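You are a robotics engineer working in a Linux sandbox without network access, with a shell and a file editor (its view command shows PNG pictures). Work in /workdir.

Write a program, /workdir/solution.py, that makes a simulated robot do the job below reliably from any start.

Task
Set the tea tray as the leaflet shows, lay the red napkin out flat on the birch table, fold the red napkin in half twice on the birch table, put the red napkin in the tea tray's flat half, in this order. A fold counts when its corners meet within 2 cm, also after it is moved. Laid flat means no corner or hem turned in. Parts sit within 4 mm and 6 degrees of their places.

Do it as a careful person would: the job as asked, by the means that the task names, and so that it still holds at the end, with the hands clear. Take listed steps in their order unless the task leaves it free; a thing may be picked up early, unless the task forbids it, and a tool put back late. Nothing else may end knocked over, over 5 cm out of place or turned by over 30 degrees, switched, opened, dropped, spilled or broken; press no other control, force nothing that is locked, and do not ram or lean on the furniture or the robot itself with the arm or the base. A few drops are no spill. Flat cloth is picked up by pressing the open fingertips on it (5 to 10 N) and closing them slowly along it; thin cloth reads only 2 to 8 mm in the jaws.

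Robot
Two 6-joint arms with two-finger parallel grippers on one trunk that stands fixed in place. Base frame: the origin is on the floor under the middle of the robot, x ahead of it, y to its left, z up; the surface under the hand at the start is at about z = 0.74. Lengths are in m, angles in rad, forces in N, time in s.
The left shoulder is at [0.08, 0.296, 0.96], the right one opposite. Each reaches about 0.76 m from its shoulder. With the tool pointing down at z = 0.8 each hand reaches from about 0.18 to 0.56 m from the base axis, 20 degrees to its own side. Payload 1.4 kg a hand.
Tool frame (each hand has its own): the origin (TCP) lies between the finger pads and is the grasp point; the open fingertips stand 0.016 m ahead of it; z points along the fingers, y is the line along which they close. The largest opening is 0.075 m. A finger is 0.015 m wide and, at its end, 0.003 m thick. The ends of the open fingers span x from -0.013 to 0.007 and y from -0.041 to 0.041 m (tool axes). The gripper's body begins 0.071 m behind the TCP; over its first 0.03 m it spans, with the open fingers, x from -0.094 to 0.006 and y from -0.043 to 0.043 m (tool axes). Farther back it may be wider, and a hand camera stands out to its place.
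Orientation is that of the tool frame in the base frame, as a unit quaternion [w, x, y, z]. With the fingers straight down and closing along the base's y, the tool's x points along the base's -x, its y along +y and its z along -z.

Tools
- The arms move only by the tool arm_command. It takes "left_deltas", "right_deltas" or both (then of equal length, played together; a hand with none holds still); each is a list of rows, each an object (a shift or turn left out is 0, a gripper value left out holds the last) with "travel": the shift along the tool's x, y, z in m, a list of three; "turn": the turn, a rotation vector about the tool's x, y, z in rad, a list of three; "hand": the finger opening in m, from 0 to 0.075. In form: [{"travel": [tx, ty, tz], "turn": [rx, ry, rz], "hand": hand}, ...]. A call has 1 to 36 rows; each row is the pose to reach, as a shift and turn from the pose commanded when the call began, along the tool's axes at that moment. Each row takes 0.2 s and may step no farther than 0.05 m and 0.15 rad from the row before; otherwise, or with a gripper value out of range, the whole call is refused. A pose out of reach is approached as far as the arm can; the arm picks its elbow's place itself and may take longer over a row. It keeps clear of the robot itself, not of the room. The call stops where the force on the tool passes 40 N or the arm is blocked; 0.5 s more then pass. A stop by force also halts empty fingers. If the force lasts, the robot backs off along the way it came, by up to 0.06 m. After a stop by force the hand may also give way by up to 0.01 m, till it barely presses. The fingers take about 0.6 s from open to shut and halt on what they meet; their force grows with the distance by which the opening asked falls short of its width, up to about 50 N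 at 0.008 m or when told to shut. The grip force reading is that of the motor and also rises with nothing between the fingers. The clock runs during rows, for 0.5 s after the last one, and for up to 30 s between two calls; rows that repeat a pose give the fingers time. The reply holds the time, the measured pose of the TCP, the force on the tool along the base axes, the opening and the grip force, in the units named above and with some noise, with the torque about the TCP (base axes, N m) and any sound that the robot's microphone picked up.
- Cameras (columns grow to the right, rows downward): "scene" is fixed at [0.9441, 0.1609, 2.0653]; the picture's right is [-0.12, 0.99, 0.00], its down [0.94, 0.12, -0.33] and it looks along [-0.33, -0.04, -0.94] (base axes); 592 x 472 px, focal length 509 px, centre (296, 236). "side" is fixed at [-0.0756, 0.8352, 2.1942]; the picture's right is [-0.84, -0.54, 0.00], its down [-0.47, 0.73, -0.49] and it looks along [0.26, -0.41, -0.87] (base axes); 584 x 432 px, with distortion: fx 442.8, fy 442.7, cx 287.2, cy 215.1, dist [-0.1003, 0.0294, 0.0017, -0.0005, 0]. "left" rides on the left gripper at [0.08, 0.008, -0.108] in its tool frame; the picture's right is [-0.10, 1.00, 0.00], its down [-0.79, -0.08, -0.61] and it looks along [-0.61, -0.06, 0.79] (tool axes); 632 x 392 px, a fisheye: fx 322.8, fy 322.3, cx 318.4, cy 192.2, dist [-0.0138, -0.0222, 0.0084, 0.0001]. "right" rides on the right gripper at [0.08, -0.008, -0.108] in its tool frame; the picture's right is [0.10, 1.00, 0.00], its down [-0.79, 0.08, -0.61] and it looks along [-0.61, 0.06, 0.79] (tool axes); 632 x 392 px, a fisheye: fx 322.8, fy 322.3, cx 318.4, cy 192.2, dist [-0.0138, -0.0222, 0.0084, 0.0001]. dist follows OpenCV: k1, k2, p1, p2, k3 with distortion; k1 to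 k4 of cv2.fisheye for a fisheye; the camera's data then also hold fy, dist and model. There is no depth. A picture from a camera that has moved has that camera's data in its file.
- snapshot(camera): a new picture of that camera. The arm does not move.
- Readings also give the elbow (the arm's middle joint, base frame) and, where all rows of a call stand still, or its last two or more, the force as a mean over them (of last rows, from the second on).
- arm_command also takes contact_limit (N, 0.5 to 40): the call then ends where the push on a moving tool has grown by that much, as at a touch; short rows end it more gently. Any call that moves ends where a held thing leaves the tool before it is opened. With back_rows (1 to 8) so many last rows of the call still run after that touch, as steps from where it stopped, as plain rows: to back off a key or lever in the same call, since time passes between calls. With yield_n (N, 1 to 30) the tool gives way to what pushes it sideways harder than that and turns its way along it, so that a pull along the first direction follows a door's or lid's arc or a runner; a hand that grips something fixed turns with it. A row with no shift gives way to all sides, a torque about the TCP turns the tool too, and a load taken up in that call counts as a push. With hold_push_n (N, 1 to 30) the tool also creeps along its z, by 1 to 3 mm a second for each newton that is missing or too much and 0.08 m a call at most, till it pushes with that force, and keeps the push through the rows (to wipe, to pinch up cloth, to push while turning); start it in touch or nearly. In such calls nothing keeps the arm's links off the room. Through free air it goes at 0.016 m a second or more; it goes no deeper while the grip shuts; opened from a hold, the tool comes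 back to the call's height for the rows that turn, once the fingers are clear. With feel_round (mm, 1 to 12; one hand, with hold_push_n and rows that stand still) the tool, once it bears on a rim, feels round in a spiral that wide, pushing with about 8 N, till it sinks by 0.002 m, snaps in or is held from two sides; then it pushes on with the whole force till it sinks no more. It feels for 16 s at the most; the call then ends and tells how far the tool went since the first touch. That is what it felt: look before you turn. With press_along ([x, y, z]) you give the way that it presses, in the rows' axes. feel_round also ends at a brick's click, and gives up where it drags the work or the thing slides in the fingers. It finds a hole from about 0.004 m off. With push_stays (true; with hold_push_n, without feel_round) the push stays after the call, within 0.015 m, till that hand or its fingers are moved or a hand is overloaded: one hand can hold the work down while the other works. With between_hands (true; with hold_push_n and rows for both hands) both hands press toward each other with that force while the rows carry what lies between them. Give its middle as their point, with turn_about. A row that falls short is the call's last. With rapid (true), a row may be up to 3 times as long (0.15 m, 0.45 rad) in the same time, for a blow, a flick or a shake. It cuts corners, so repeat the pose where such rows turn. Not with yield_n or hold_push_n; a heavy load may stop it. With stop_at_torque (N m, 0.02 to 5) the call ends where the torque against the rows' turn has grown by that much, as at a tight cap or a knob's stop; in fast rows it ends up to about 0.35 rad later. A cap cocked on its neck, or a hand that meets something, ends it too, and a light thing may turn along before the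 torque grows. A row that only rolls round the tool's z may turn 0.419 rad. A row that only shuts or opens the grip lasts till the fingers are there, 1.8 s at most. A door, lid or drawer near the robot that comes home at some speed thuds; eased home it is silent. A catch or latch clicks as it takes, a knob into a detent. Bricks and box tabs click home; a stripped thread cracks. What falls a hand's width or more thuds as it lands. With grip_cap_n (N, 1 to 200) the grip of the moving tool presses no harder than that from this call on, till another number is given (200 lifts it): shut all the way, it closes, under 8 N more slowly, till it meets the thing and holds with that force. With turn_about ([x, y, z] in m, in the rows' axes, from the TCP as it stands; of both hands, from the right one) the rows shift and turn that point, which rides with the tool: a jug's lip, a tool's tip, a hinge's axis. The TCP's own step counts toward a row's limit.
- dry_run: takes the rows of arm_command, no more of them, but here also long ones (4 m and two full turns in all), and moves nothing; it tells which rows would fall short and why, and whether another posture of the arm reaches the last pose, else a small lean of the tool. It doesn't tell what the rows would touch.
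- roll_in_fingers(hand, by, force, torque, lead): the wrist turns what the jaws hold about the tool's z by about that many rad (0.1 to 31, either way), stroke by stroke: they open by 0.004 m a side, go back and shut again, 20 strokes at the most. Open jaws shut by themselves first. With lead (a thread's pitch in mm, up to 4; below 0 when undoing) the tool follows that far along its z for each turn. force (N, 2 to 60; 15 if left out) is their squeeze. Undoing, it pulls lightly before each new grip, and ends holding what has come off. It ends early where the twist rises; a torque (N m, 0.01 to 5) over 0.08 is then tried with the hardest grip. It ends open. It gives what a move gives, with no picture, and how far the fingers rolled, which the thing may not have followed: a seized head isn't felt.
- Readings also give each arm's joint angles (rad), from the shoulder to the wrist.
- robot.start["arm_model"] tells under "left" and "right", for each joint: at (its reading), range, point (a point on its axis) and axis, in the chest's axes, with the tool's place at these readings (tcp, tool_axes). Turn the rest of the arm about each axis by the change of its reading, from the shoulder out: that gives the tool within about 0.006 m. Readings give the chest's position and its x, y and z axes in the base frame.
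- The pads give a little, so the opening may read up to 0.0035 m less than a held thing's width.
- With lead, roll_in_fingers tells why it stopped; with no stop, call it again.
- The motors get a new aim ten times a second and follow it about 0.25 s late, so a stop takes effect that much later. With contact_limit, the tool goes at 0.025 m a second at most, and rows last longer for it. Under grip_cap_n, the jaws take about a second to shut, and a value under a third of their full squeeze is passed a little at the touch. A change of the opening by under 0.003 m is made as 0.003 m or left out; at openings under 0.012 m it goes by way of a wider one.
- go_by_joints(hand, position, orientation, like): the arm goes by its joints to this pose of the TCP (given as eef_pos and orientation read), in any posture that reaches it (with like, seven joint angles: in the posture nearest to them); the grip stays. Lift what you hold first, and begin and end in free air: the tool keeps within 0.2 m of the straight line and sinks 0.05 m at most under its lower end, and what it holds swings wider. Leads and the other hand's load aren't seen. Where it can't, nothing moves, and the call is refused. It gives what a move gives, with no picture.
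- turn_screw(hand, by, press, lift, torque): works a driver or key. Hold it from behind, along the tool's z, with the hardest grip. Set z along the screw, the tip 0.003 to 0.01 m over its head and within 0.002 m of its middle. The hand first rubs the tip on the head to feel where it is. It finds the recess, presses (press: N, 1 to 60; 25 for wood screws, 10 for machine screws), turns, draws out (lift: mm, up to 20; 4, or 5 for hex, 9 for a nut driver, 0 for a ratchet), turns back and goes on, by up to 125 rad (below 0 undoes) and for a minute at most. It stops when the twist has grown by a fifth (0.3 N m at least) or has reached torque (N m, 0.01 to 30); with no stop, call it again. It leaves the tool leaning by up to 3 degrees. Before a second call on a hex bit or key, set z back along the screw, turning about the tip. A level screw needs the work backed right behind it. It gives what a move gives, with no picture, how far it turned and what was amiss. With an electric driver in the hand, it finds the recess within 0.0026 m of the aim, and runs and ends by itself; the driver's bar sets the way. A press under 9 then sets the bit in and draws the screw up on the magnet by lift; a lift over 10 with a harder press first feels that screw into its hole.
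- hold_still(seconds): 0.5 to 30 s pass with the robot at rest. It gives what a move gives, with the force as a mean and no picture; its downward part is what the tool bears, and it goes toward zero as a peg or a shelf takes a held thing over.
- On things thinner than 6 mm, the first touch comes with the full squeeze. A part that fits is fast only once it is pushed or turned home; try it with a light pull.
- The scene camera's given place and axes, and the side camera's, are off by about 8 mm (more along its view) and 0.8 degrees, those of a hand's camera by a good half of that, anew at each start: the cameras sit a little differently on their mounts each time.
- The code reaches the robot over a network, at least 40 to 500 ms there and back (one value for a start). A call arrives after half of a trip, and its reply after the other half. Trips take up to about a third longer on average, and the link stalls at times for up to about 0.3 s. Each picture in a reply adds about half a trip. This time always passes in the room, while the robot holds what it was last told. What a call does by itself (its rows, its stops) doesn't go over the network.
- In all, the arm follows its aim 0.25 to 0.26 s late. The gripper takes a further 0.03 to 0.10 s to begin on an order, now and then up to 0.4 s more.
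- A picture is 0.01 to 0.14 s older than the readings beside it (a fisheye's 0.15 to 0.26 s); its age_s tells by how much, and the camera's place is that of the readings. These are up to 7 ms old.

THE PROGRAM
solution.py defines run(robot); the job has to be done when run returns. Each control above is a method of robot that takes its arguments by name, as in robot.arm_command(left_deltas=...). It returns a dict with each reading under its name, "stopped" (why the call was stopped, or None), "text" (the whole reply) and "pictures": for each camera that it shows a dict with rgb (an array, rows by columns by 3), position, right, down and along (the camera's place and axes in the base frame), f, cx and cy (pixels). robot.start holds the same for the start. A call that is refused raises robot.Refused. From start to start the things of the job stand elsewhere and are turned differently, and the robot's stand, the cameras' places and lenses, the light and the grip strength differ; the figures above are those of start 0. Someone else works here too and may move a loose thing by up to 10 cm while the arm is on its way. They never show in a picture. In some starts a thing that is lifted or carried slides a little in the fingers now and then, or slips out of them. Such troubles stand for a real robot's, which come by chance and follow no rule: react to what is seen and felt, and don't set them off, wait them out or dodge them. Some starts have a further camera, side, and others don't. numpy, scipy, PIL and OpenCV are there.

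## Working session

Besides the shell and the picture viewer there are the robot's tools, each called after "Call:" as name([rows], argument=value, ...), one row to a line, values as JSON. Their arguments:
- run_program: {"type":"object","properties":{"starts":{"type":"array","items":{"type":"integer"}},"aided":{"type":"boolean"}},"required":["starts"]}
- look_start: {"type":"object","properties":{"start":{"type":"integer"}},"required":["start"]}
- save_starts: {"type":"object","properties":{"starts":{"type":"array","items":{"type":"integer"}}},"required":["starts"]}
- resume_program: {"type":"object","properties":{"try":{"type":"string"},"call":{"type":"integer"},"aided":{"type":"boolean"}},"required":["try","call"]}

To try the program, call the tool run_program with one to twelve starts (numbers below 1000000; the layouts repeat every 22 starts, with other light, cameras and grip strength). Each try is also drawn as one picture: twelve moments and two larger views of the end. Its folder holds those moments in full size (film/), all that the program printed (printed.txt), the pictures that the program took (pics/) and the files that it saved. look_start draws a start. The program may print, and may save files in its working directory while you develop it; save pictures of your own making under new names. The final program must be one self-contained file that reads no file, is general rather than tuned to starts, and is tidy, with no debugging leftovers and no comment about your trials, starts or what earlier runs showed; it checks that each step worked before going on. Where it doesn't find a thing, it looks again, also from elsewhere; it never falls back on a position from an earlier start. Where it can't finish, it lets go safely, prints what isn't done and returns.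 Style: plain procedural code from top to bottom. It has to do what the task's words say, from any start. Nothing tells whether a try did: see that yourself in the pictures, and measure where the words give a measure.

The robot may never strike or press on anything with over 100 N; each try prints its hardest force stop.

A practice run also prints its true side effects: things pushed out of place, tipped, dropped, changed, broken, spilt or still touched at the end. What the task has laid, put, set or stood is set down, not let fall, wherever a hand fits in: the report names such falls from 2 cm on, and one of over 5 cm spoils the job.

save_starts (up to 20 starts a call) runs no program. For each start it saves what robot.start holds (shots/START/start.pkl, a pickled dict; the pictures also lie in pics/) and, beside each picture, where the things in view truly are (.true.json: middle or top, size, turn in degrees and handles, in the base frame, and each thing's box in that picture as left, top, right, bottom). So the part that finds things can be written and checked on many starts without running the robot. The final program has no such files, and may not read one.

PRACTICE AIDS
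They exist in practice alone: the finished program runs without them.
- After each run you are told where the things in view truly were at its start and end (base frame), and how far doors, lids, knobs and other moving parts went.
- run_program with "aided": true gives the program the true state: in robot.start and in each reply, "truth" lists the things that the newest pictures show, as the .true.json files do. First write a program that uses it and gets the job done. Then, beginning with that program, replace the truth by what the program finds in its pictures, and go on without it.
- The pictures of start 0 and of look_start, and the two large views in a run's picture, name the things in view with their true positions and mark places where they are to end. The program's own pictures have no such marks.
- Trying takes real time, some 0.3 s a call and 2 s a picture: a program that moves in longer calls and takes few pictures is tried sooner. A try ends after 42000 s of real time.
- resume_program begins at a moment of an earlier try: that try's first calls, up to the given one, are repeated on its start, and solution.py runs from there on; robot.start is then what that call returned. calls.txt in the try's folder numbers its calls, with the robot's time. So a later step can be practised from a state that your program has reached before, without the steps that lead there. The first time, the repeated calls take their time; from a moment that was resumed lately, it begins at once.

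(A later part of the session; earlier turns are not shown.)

```bash
cd /workdir && cat src/a_base.py; cat t33.py; cat src_dev.py
```

```text
"""Set the tea tray, lay the napkin flat, fold it twice and put it in the tray.

Poses are 4 x 4 matrices in the base frame; lengths are in metres and angles in radians.
The dict `w` holds all that the program knows about the robot and the room.
"""
import cv2
import numpy as np
from scipy.optimize import least_squares
from scipy.spatial.distance import cdist
from scipy.spatial.transform import Rotation

HANDS = ("left", "right")
JOINTS = [0, 1, 3, 4, 5, 6]            # the readings list a seventh joint, which is rigid
TABLE_Z = 0.74
OPEN = 0.075
TIP = 0.016                            # the fingertips stand this far ahead of the TCP
UP = np.array([0.0, 0.0, 1.0])
DEG = np.pi / 180


# ---------------------------------------------------------------- geometry

def unit(v):
    v = np.asarray(v, float)
    return v / np.maximum(np.linalg.norm(v, axis=-1, keepdims=True), 1e-12)


def rot(v):
    """Rotation matrix of a rotation vector."""
    x, y, z = v
    angle = np.sqrt(x * x + y * y + z * z) + 1e-12
    k = np.array([[0, -z, y], [z, 0, -x], [-y, x, 0]]) / angle
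    return np.eye(3) + np.sin(angle) * k + (1 - np.cos(angle)) * k @ k


def rotvec(matrix):
    return Rotation.from_matrix(matrix).as_rotvec()


def pose(position=(0, 0, 0), turn=np.eye(3)):
    matrix = np.eye(4)
    matrix[:3, :3], matrix[:3, 3] = turn, position
    return matrix


def small_motion(x):
    return pose(x[:3], rot(x[3:6]))


def on_table(place):
    """Pose of a thing that lies on the table at (x, y, yaw)."""
    return pose((place[0], place[1], TABLE_Z), rot((0, 0, place[2])))


def inverse(matrix):
    return pose(-matrix[:3, :3].T @ matrix[:3, 3], matrix[:3, :3].T)


def apply(matrix, points):
    return np.asarray(points, float) @ matrix[:3, :3].T + matrix[:3, 3]


def shifted(matrix, by):
    return pose(matrix[:3, 3] + by, matrix[:3, :3])


def tool(azimuth, lean):
    """Tool axes: level fingers that point down, leaned by `lean` toward `azimuth`."""
    return rot((0, 0, azimuth)) @ rot((0, -lean, 0)) @ np.diag([-1.0, 1.0, -1.0])


def between(a, b, share):
    turn = rot(share * rotvec(b[:3, :3] @ a[:3, :3].T))
    return pose(a[:3, 3] + share * (b[:3, 3] - a[:3, 3]), turn @ a[:3, :3])


def apart(a, b):
    """Distance and angle between two poses."""
    return np.linalg.norm(a[:3, 3] - b[:3, 3]), np.linalg.norm(rotvec(a[:3, :3] @ b[:3, :3].T))


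# ---------------------------------------------------------------- the arms' kinematics

def forward(arm, q):
    """Tool pose and the joints' places for joint angles q."""
    turn, shift, places = np.eye(3), np.zeros(3), []
    for point, axis, angle in zip(arm["points"], arm["axes"], q - arm["at"]):
        places.append(turn @ point + shift)
        step = rot(turn @ axis * angle)
        turn, shift = step @ turn, step @ (shift - places[-1]) + places[-1]
    return pose(shift, turn) @ arm["tool"], np.array(places)


def make_arm(start, hand):
    """Link lengths and joint directions, from the model that the robot gives of itself."""
    model, chest = start["arm_model"][hand], np.array(start["chest position"])
    arm = {"points": np.array(model["point"])[JOINTS] + chest, "axes": unit(np.array(model["axis"])[JOINTS]),
           "at": np.array(model["at"])[JOINTS], "range": np.array(model["range"])[JOINTS],
           "tool": pose(model["tcp"] + chest, Rotation.from_matrix(np.transpose(model["tool_axes"])).as_matrix())}
    square = np.array([0, 0, np.pi / 2, 0, np.pi / 2, 0])
    tip, places = forward(arm, square)
    axes = [rotvec(forward(arm, square + step)[0][:3, :3] @ tip[:3, :3].T) for step in np.eye(6)]
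    wrist = np.array([places[4, 0], places[0, 1], places[5, 2]])
    fore = places[3] - places[2]
    arm.update(base=places[0], shoulder=places[1] - places[0], upper=places[2, 2] - places[1, 2],
               fore=np.hypot(fore[0], fore[2]), crank=np.arctan2(fore[2], fore[0]), link=wrist[0] - places[3, 0],
               wrist=apply(inverse(tip), wrist), signs=np.sign([axes[0][2], axes[4][2], axes[5][0]]))
    return arm


def solve_joints(arm, target):
    """Joint angles for a tool pose, or for each of many. Out of reach, the elbow's bend comes out below zero."""
    wrist = np.moveaxis(target[..., :3, :3] @ arm["wrist"] + target[..., :3, 3] - arm["base"], -1, 0)
    swing = np.arctan2(wrist[1], wrist[0])
    x, y, z = np.moveaxis(target[..., :3, 1:3], (-2, -1), (0, 1))
    x, y = np.cos(swing) * x + np.sin(swing) * y, np.cos(swing) * y - np.sin(swing) * x
    pitch, yaw = np.arctan2(-z[1], x[1]), np.arcsin(np.clip(y[1], -1, 1))
    roll = np.arctan2(np.sin(pitch) * x[0] + np.cos(pitch) * z[0],
                      np.cos(yaw) * y[0] - np.sin(yaw) * (np.cos(pitch) * x[0] - np.sin(pitch) * z[0]))
    out = np.hypot(wrist[0], wrist[1]) - arm["shoulder"][0] - arm["link"] * np.cos(pitch)
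    high = wrist[2] - arm["shoulder"][2] + arm["link"] * np.sin(pitch)
    cosine = (out ** 2 + high ** 2 - arm["upper"] ** 2 - arm["fore"] ** 2) / (2 * arm["upper"] * arm["fore"])
    bend = np.arccos(np.clip(cosine, -1, 1))
    lift = np.arctan2(out, high) - np.arctan2(arm["fore"] * np.sin(bend), arm["upper"] + arm["fore"] * np.cos(bend))
    elbow = bend + arm["crank"]
    return np.stack([arm["signs"][0] * swing, lift, elbow - np.maximum(cosine - 1, 0), pitch - lift - elbow + np.pi / 2,
                     np.pi / 2 + arm["signs"][1] * yaw, arm["signs"][2] * roll], -1)


# Per arm: joint offsets (6), sag of the three lifting joints (3), the base's seat (6), the camera's seat (6).
ARM_SIGMA = np.r_[[0.05] * 6, [0.04] * 3, [0.006] * 3, [0.012] * 3, 0.0035, 0.0035, 0.006, [0.006] * 3]


def base_seat(arm, errors):
    return pose(arm["base"]) @ small_motion(errors[9:15]) @ pose(-arm["base"])


def correction(arm, errors, q):
    """The motion that takes the tool from where it is read to where it is."""
    read, places = forward(arm, q)
    levers = np.linalg.norm(apply(read, (-0.04, 0, -0.15))[:2] - places[1:4, :2], axis=1) - (0.3, 0.3, 0.06)
    offsets = errors[:6] + np.r_[0, errors[6:9] * levers * 3, 0, 0]
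    return base_seat(arm, errors) @ forward(arm, q + offsets)[0] @ inverse(read)


def best_correction(w, hand, q):
    """The same, with what the hand's last picture added."""
    return w["local"][hand] @ correction(w["arms"][hand], w["errors"][hand], q)


def as_read(w, hand, target):
    """The pose that the arm will read when its tool truly is at `target`."""
    read = target
    for _ in range(3):
        read = inverse(best_correction(w, hand, solve_joints(w["arms"][hand], read))) @ target
    return read


def joint_room(w, hand, target):
    """How far the arm is from being stretched out and its joints from their ends (below 0: out of reach)."""
    arm, errors = w["arms"][hand], w["errors"][hand]
    q = solve_joints(arm, inverse(base_seat(arm, errors)) @ target)
    bend = q[..., 2] - arm["crank"] - max(errors[2], 0)
    ends = np.minimum(q - errors[:6] - arm["range"][:, 0], arm["range"][:, 1] - q + errors[:6]).min(-1)
    return np.minimum(ends, 0.98 - np.cos(np.maximum(bend, 0)) + np.minimum(bend, 0))


def joints_now(w, hand):
    return np.array(w["reading"][hand + "_joint angles"])[JOINTS]


def read_pose(w, hand):
    s, x, y, z = w["reading"][hand + "_orientation"]
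    return pose(w["reading"][hand + "_eef_pos"], Rotation.from_quat([x, y, z, s]).as_matrix())


def hand_pose(w, hand):
    return best_correction(w, hand, joints_now(w, hand)) @ read_pose(w, hand)


def opening(w, hand):
    return w["reading"][hand + "_width"]


# ---------------------------------------------------------------- moving

def play(w, paths, grips=None, **options):
    """Run rows of tool poses, one list per hand; `grips` holds an opening, or one per row. True if all ran."""
    count = max(len(path) for path in paths.values())
    for first in range(0, count, 36):
        rows = {}
        for hand, path in paths.items():
            rows[hand + "_deltas"] = []
            origin = inverse(w["commanded"][hand])
            for index in range(first, min(first + 36, count)):
                w["commanded"][hand] = as_read(w, hand, path[min(index, len(path) - 1)])
                step = origin @ w["commanded"][hand]
                row = {"travel": step[:3, 3].tolist(), "turn": rotvec(step[:3, :3]).tolist()}
                if grips and hand in grips:
                    row["hand"] = float(np.clip(np.broadcast_to(grips[hand], count)[index], 0, OPEN))
                rows[hand + "_deltas"].append(row)
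        w["reading"] = w["robot"].arm_command(**rows, **options)
        cut_short = bool(w["reading"]["stopped"]) or "out of reach" in w["reading"]["text"]
        if cut_short or "hold_push_n" in options:
            for hand in paths:
                w["commanded"][hand] = read_pose(w, hand)
        if cut_short:
            return False
    return True


def aim(w, hand):
    """Where the tool has been told to be."""
    commanded = w["commanded"][hand]
    return best_correction(w, hand, solve_joints(w["arms"][hand], commanded)) @ commanded


def rows_along(routes, speed):
    """Rows that lead each hand through its list of poses, in step, with a soft start and end."""
    legs = [max(max(apart(a, b)[0] / speed, apart(a, b)[1] / min(0.6, 5 * speed)) for a, b in pairs) + 1e-6
            for pairs in zip(*[zip(route, route[1:]) for route in routes.values()])]
    marks = np.r_[0, np.cumsum(legs)]
    count = int(np.ceil(marks[-1] / 0.2))
    pace = np.r_[0.5, np.ones(count - 1), 0.5] if count > 1 else np.ones(1)
    steps = np.interp(np.cumsum(pace) / pace.sum() * marks[-1], marks, np.arange(len(marks)))
    legs = np.minimum(steps.astype(int), len(legs) - 1)
    return {hand: [between(route[leg], route[leg + 1], step - leg) for step, leg in zip(steps, legs)]
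            for hand, route in routes.items()}


def move_hands(w, routes, speed=0.2, grips=None, rest=0, **options):
    """Move one or both hands through their lists of poses."""
    paths = rows_along({hand: [aim(w, hand)] + list(route) for hand, route in routes.items()}, speed)
    return play(w, {hand: path + path[-1:] * rest for hand, path in paths.items()}, grips, **options)


def move(w, hand, *route, speed=0.2, grip=None, rest=0, **options):
    return move_hands(w, {hand: route}, speed, None if grip is None else {hand: grip}, rest, **options)


def come_to_rest(w):
    """Wait till the soft joints have stopped creeping."""
    for _ in range(5):
        before = [read_pose(w, hand) for hand in HANDS]
        w["reading"] = w["robot"].hold_still(seconds=0.5)
        if max(apart(a, read_pose(w, hand))[0] for a, hand in zip(before, HANDS)) < 0.0003:
            break


def sink_to(w, hand, target, **options):
    """Go down to a pose and rest there. Friction leaves the joints off their aim, by the same amount after each
    such descent, so from here on the reading is taken for the aim."""
    done = move(w, hand, target, speed=0.04, **options)
    come_to_rest(w)
    w["commanded"][hand] = read_pose(w, hand)
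    print("    sunk", np.round((hand_pose(w, hand)[:3, 3] - target[:3, 3]) * 1000, 1))  #DBG
    return done


def come_down(w, hand, target, grip=None):
    """Reach a pose in free air from above, with every joint coming from the same side as the last time."""
    aside = 0.008 * unit(np.cross(UP, target[:3, 3] - w["arms"][hand]["base"]))
    move(w, hand, shifted(target, 0.012 * UP + aside), shifted(target, 0.012 * UP), speed=0.06, grip=grip)
    return sink_to(w, hand, target)


def set_grip(w, hand, width, rows=2, **options):
    return play(w, {hand: [aim(w, hand)] * rows}, {hand: width}, **options)


def make_world(robot):
    w = {"robot": robot, "reading": robot.start, "arms": {hand: make_arm(robot.start, hand) for hand in HANDS},
         "errors": {hand: np.zeros(len(ARM_SIGMA)) for hand in HANDS},
         "local": {hand: np.eye(4) for hand in HANDS}, "parts": {}, "set": [], "held": {},
         "chance": np.random.default_rng(0),
         "fixed": [name for name in robot.start["pictures"] if name not in HANDS]}
    w["errors"].update({name: np.zeros(6) for name in w["fixed"]})
    w["commanded"] = {hand: read_pose(w, hand) for hand in HANDS}
    w["mounts"] = {hand: inverse(read_pose(w, hand)) @ stated_pose(robot.start["pictures"][hand]) for hand in HANDS}
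    return w

from t32 import *
import time,lib
def uv(w,p): return tuple(int(x) for x in np.round(table_coords(w,p[:2])*100))
def mids(mid,ang,hv): return mid+turned(np.array([(1,0),(0,1),(-1,0),(0,-1)])*hv,ang)
def D(R): return R and str(describe(R)).replace(' ','').replace("'",'')
def chain(w,u,v,ang):
    m,R=plan_first_fold(w,mids(table_spot(w,u,v),ang*DEG,(SIDE/2,SIDE/2))); out=f'  {u} {v} {ang}: f1 {m:.2f} {D(R)}'
    if not R: return out
    e=np.array([tip_of(R[h][-1])[:2] for h in HANDS]); c=bearing(e[0]-e[1])-np.pi/2; C=e.mean(0)-BITE*toward(c)
    m,R=plan_fold(w,[{'left':C+.011*toward(c),'right':C+(SIDE/2-RIDGE_INSET)*toward(c)}],second_fold_places(w),12,RIDGE_SLOPE)
    out+=f' a{round(c/DEG)} C{uv(w,C)} f2 {m:.2f} {D(R)}'
    if not R: return out
    e=np.array([tip_of(R[h][-1])[:2] for h in HANDS]); c=bearing(e[0]-e[1])-np.pi/2; K=e[0]+BITE*toward(c)+.011*toward(c+np.pi/2); inw=c-135*DEG
    m,R=plan_carry(w,{'left':K+.025*toward(inw)},{'left':inw+np.pi/2},tray_places(w,inw,.025,.07),(8,8,3,.05),TRAY_FLOOR+.005)
    return out+f' K{uv(w,K)} tray {m:.2f} {D(R)}'
if __name__=='__main__':
  for s in map(int,sys.argv[1].split(',')):
    w,T=ready(s); print(s,w['places']['table'][:2])
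    for a in eval(sys.argv[2]): t=time.time(); print(chain(w,*a),round(time.time()-t),flush=True)

# ---- dev wrapper
import pickle, sys, os, traceback, time
np.set_printoptions(precision=4,suppress=True,linewidth=170)
class Logged:
    def __init__(s,robot): s.r=robot; s.start=robot.start; s.Refused=robot.Refused; s.log=[('start',{},dict(robot.start))]; s.truth={}; s.states={}; s.note(robot.start); s.t=0
    def note(s,r):
        for t in r.get('truth') or []: s.truth[t['name']]=t
        s.t=r.get('t',getattr(s,'t',0))
    def __getattr__(s,name):
        def call(**kw):
            r=getattr(s.r,name)(**kw); s.log.append((name,kw,r)); s.note(r)
            x=[l[:230] for l in r['text'].split('\n') if not l.startswith(('left_','right_','chest','t:','left joints allow','right joints allow','taken','stops so far','head pan'))]
            if x: print('  !!',len(s.log)-1,r.get('t'),x[0][:32]+' (contact)' if 'changed by as much as was asked' in x[0] else x)
            return r
        return call
def checkpoint(w,tag):
    pickle.dump({k:v for k,v in w.items() if k!='robot'},open(f'w_{tag}.pkl','wb')); print('CHECKPOINT',tag,'call',len(w['robot'].log)-1,'t',w['robot'].t)
def remember(w):
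    if hasattr(w['robot'],'states'): w['robot'].states[len(w['robot'].log)]=pickle.dumps({k:v for k,v in w.items() if k not in('robot','reading')})
def restore(robot,path):
    w=pickle.load(open(path,'rb')); w['robot']=robot; return w
def truth(w,name):
    t=getattr(w['robot'],'truth',{}).get(name)
    return t and ((t['centre'],t['tilt']) if name in PARTS else t)
def tcorners(w):
    T=w['robot'].truth; tb=T['birch table']['top']
    return apply(on_table(w['places']['table'])@inverse(on_table(np.r_[tb[:2],0])),T['red napkin']['own_corners'])
def shot(w,tag,cams=('scene',)):
    remember(w)
    for c in cams: take(w,c)
    t=w['robot'].truth.get('red napkin')
    if not t: print('SHOT',len(w['robot'].log)-len(cams),tag,'t',round(w['robot'].t)); return
    c=np.array(t['own_corners']); I=lambda x: np.round(np.array(x)*1000).astype(int).tolist()
    print('SHOT',len(w['robot'].log)-len(cams),tag,'t',round(w['robot'].t),'open',t['lies_open'],'top',I(t['top_z']-.74),'sides',I(np.linalg.norm(c-np.roll(c,-1,0),axis=1)),'diag',I(np.linalg.norm(c[:2]-c[2:],axis=1)),'z',I(c[:,2]-.74),'w',I([opening(w,'left')*10,opening(w,'right')*10]))
def describe(routes):
    return {h[0]:[tuple(int(x) for x in np.round([(bearing(r[i][:2,1])-np.pi/2)/DEG,np.arccos(-r[i][2,2])/DEG])) for i in (0,-1)] for h,r in routes.items()}
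def resumed(robot,path):
    w=restore(robot,path); w['reading']=robot.hold_still(seconds=.5); settle(w); w['chance']=np.random.default_rng(0); return w
def run_number(): return int(os.getcwd().split('/')[-1].split('_')[0])
def start_number(): return int(os.getcwd().split('start')[-1].split('_')[0])
def gaps(w):
    if 'red napkin' not in w['robot'].truth: return ''
    c=tcorners(w); return ' '.join(f'{i}{j}:{int(np.linalg.norm(c[i]-c[j])*1000)}' for i in range(4) for j in range(i))
def tell(w,tag,o):
    c=four_corners(o); shot(w,tag,w['fixed'][:1]); print(tag.upper(),gaps(w),np.round(np.linalg.norm(sides_of(c),axis=1)*1000),round(np.abs(beyond(c,o)).max()*1000),round(area_of(o)/SIDE**2,3)); checkpoint(w,tag+'_%d'%(len(w['robot'].log)-1))
_run=run
def run(robot):
    out=sys.stdout; sys.stdout=open('dbg.txt','w',buffering=1); robot=Logged(robot)
    try: _run(robot)
    except Exception: traceback.print_exc(file=sys.stdout); print('CRASH',traceback.format_exc()[-300:],file=out)
    finally:
        for e in robot.log:
            for p in (e[2].get('pictures') or {}).values():
                if isinstance(p.get('rgb'),np.ndarray): p['jpg']=None
        pickle.dump(robot.log,open('log.pkl','wb')); pickle.dump(robot.states,open('states.pkl','wb')); sys.stdout=out
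```

```bash
cd /workdir && cat edit.py && cat build.py && cat t32.py | head -30 && cat src/c_room.py | sed -n 150,246p
```

```text
def sub(f,old,new):
    f='src/'+f if '/' not in f else f; s=open(f).read(); assert s.count(old)==1,(f,s.count(old),old); open(f,'w').write(s.replace(old,new))
def cut(f,a,b,new):
    f='src/'+f if '/' not in f else f; s=open(f).read(); i=s.index(a); j=s.index(b,i) if b else len(s); open(f,'w').write(s[:i]+new+s[j:])
#!/usr/bin/env python3
import sys,glob
final='--final' in sys.argv; extra=[a for a in sys.argv[1:] if not a.startswith('--')]
s=''.join(open(f).read() for f in sorted(glob.glob('src/*.py')))
if final: s=''.join(l for l in s.splitlines(True) if not l.rstrip().endswith('#DBG')).rstrip()+'\n'
else:
    open('lib.py','w').write(s+'\ndef run(robot): pass\n'*('def run(' not in s)+open('src_dev.py').read())
    s+=''.join(open(f).read() for f in extra)+open('src_dev.py').read()
compile(s,'solution.py','exec')
if '--lib' not in sys.argv: open('solution.py','w').write(s)
from t23 import *
def ready(s):
    w,T=true_world(s); w['parts']={}
    for n in PARTS: w['parts'][n]=goal_of(w,n)[0]
    for h,sd in (('left',1),('right',-1)): w['commanded'][h]=pose((0.22, sd * 0.46, 1.0), tool(sd * 45 * DEG, 0))
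    return w,T
def options(w,h,spot,closing):
    F=np.array([fingertips(spot,closing+np.pi/2+k,l) for k in (0,np.pi) for l in np.arange(-40,50,5)*DEG]); m=pose_marks(w,h,F)
    return [(f,x,l) for f,x,l in zip(F,m,np.tile(np.arange(-40,50,5),2)) if x>.3]
if __name__=='__main__':
  for s in range(22):
    w,T=true_world(s); print(s,np.round(w['places']['table'][:2],2),end='; ')
  print()
  for s in map(int,sys.argv[1:]):
    w,T=ready(s); tb=w['places']['table']; print('layout',s,tb)
    for u in (.10,.14,.18):
      row=[]
      for phi in range(-90,90,15):   # long axis direction
        mid=tb[:2]+(-.4+u,-.28); n=toward(phi*DEG+np.pi/2); best=(-1,0,0)
        for k in (1,-1):
            A,B=options(w,'left',mid+k*.062*n,phi*DEG),options(w,'right',mid-k*.062*n,phi*DEG)
            for a in A:
                for b in B:
                    d=arms_apart(w,{'left':a[0],'right':b[0]})
                    if d>best[0]: best=(d,a[2],b[2])
        row.append(f'{phi}:{best[0]*1000:.0f}' if best[0]>-1 else f'{phi}:-')
      print(' u',u,' '.join(row))


def first_errors(w, hand, views):
    """Start an arm's errors from the camera poses that its pictures suggest one by one."""
    seen = []
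    for view in views:
        view["free"] = free_area(w, view)
        start = rough_turn(w, view)

        def model(x):
            return start @ small_motion(x), room_outline(w["places"], start), []

        x, covariance, found = fit(np.zeros(6), np.r_[[0.02] * 3, [0.05] * 3], [(view, range(6), model)],
                                   (12, 9, 7, 5, 4, 3, 2))
        if agreement(found)[0] > 0.45:
            seen.append((view, start @ small_motion(x), np.sqrt(np.diag(covariance)) + np.r_[[0.005] * 3, [0.01] * 3]))
    free = np.arange(15)

    def misfit(x):
        errors = np.r_[x, w["errors"][hand][15:]]
        gaps = [(inverse(camera) @ camera_pose(w, view, errors), sigma) for view, camera, sigma in seen]
        return np.concatenate([x / ARM_SIGMA[free]] + [np.r_[gap[:3, 3], rotvec(gap[:3, :3])] / s for gap, s in gaps])

    w["errors"][hand][free] = least_squares(misfit, np.zeros(15), x_scale=ARM_SIGMA[free], loss="soft_l1").x


def table_tint(w, views):
    """The colour that one camera gives the table top."""
    spots = grid((0.36, 0.02), (0.56, 0.02), (0, 1))
    spots = apply(on_table(w["places"]["table"]), spots[spots[:, 0] < 0])
    seen = [(view, project(view, spots)) for view in views]
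    colours = [sample(view["rgb"], pixels)[sample(view["free"], pixels) > 0.99] for view, pixels in seen]
    return np.median(chroma(np.vstack(colours)), 0).astype(np.float32)


def reachable_look(w, hand, position, azimuth, lean):
    """A pose to look from: the one asked for, leaned farther out and drawn in as the arm needs."""
    position = np.array(position, float)
    for _ in range(12):
        for extra in (0, 5 * DEG, 10 * DEG, 15 * DEG):
            target = pose(position, tool(azimuth, lean + extra))
            if joint_room(w, hand, target) > 0.08:
                return target
        position[:2] -= 0.02 * unit(position[:2] - w["arms"][hand]["base"][:2])
    return target


def park(w, hands=HANDS):
    """Take hands up and out to their own sides."""
    rests = {hand: pose((0.22, side * 0.46, 1.0), tool(side * 45 * DEG, 0)) for hand, side in zip(HANDS, (1, -1))}
    return go_high(w, {hand: rests[hand] for hand in hands}, OPEN, 0.92)


def calibration_poses(w):
    board, tray, table = (w["places"][name] for name in ("board", "tray", "table"))
    near, right = table[0] - TABLE[0], table[1] - TABLE[1]
    looks = {"left": [(board[0] - 0.065, board[1] + 0.17, 0.96, 15, -10), (board[0] - 0.065, board[1], 0.97, 0, -10),
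                      (board[0] - 0.065, board[1] - 0.19, 0.96, -15, -10), (near + 0.15, board[1] - 0.25, 0.92, -60, 15),
                      (tray[0] - 0.08, tray[1] - 0.06, 0.9, 30, 10), (tray[0] - 0.02, tray[1] + 0.12, 0.88, 15, 30),
                      (tray[0] - 0.08, tray[1] + 0.22, 0.92, -35, 10)],
             "right": [(near + 0.1, board[1] - 0.35, 0.95, 60, 0), (near + 0.2, board[1] - 0.36, 0.89, 70, 25),
                       (near + 0.1, board[1] - 0.42, 0.92, 15, -10), (near + 0.04, right + 0.16, 0.95, -40, -15),
                       (near + 0.2, right + 0.25, 0.9, 80, 15), (near + 0.03, right + 0.25, 0.98, 30, -10)]}
    return {hand: [reachable_look(w, hand, look[:3], look[3] * DEG, look[4] * DEG) for look in looks[hand]]
            for hand in HANDS}


def calibrate(w):
    """Find the furniture, and learn from it how the cameras and the arms differ from their readings."""
    park(w)
    for _ in range(3):
        fixed = [take(w, name) for name in w["fixed"]]
        w["places"] = {}
        for name in FURNITURE:
            w["places"][name], share = find_furniture(w, fixed[0], name)
            print(name, w["places"][name], share)  #DBG
        views, fingers = {}, []
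        for hand, targets in calibration_poses(w).items():
            views[hand] = []
            for target in targets:
                move(w, hand, target, grip=OPEN, rest=2)
                views[hand].append(take(w, hand))
            park(w, [hand])
            fingers.append(finger_view(w, hand, views[hand]))
            first_errors(w, hand, views[hand])
        everything = fixed[:1] + views["left"] + views["right"]
        for view in everything:
            view["pose"] = camera_pose(w, view, w["errors"][view["name"]])
        found = adjust(w, everything, fingers, (12, 9, 7, 5, 4, 3, 2, 2))
        shares = [agreement([one])[0] for one in found]
        print("calibration", np.round(shares, 2), w["places"], w["errors"])  #DBG
        if np.mean(shares) > 0.6 and min(shares[-2:]) > 0.5:
            views[fixed[0]["name"]] = fixed[:1]
            w["table tint"] = {name: table_tint(w, views[name]) for name in views}
            return views["left"][:3] + fixed[:1]
    raise RuntimeError("the table, the drying board and the tray could not be made out")
```

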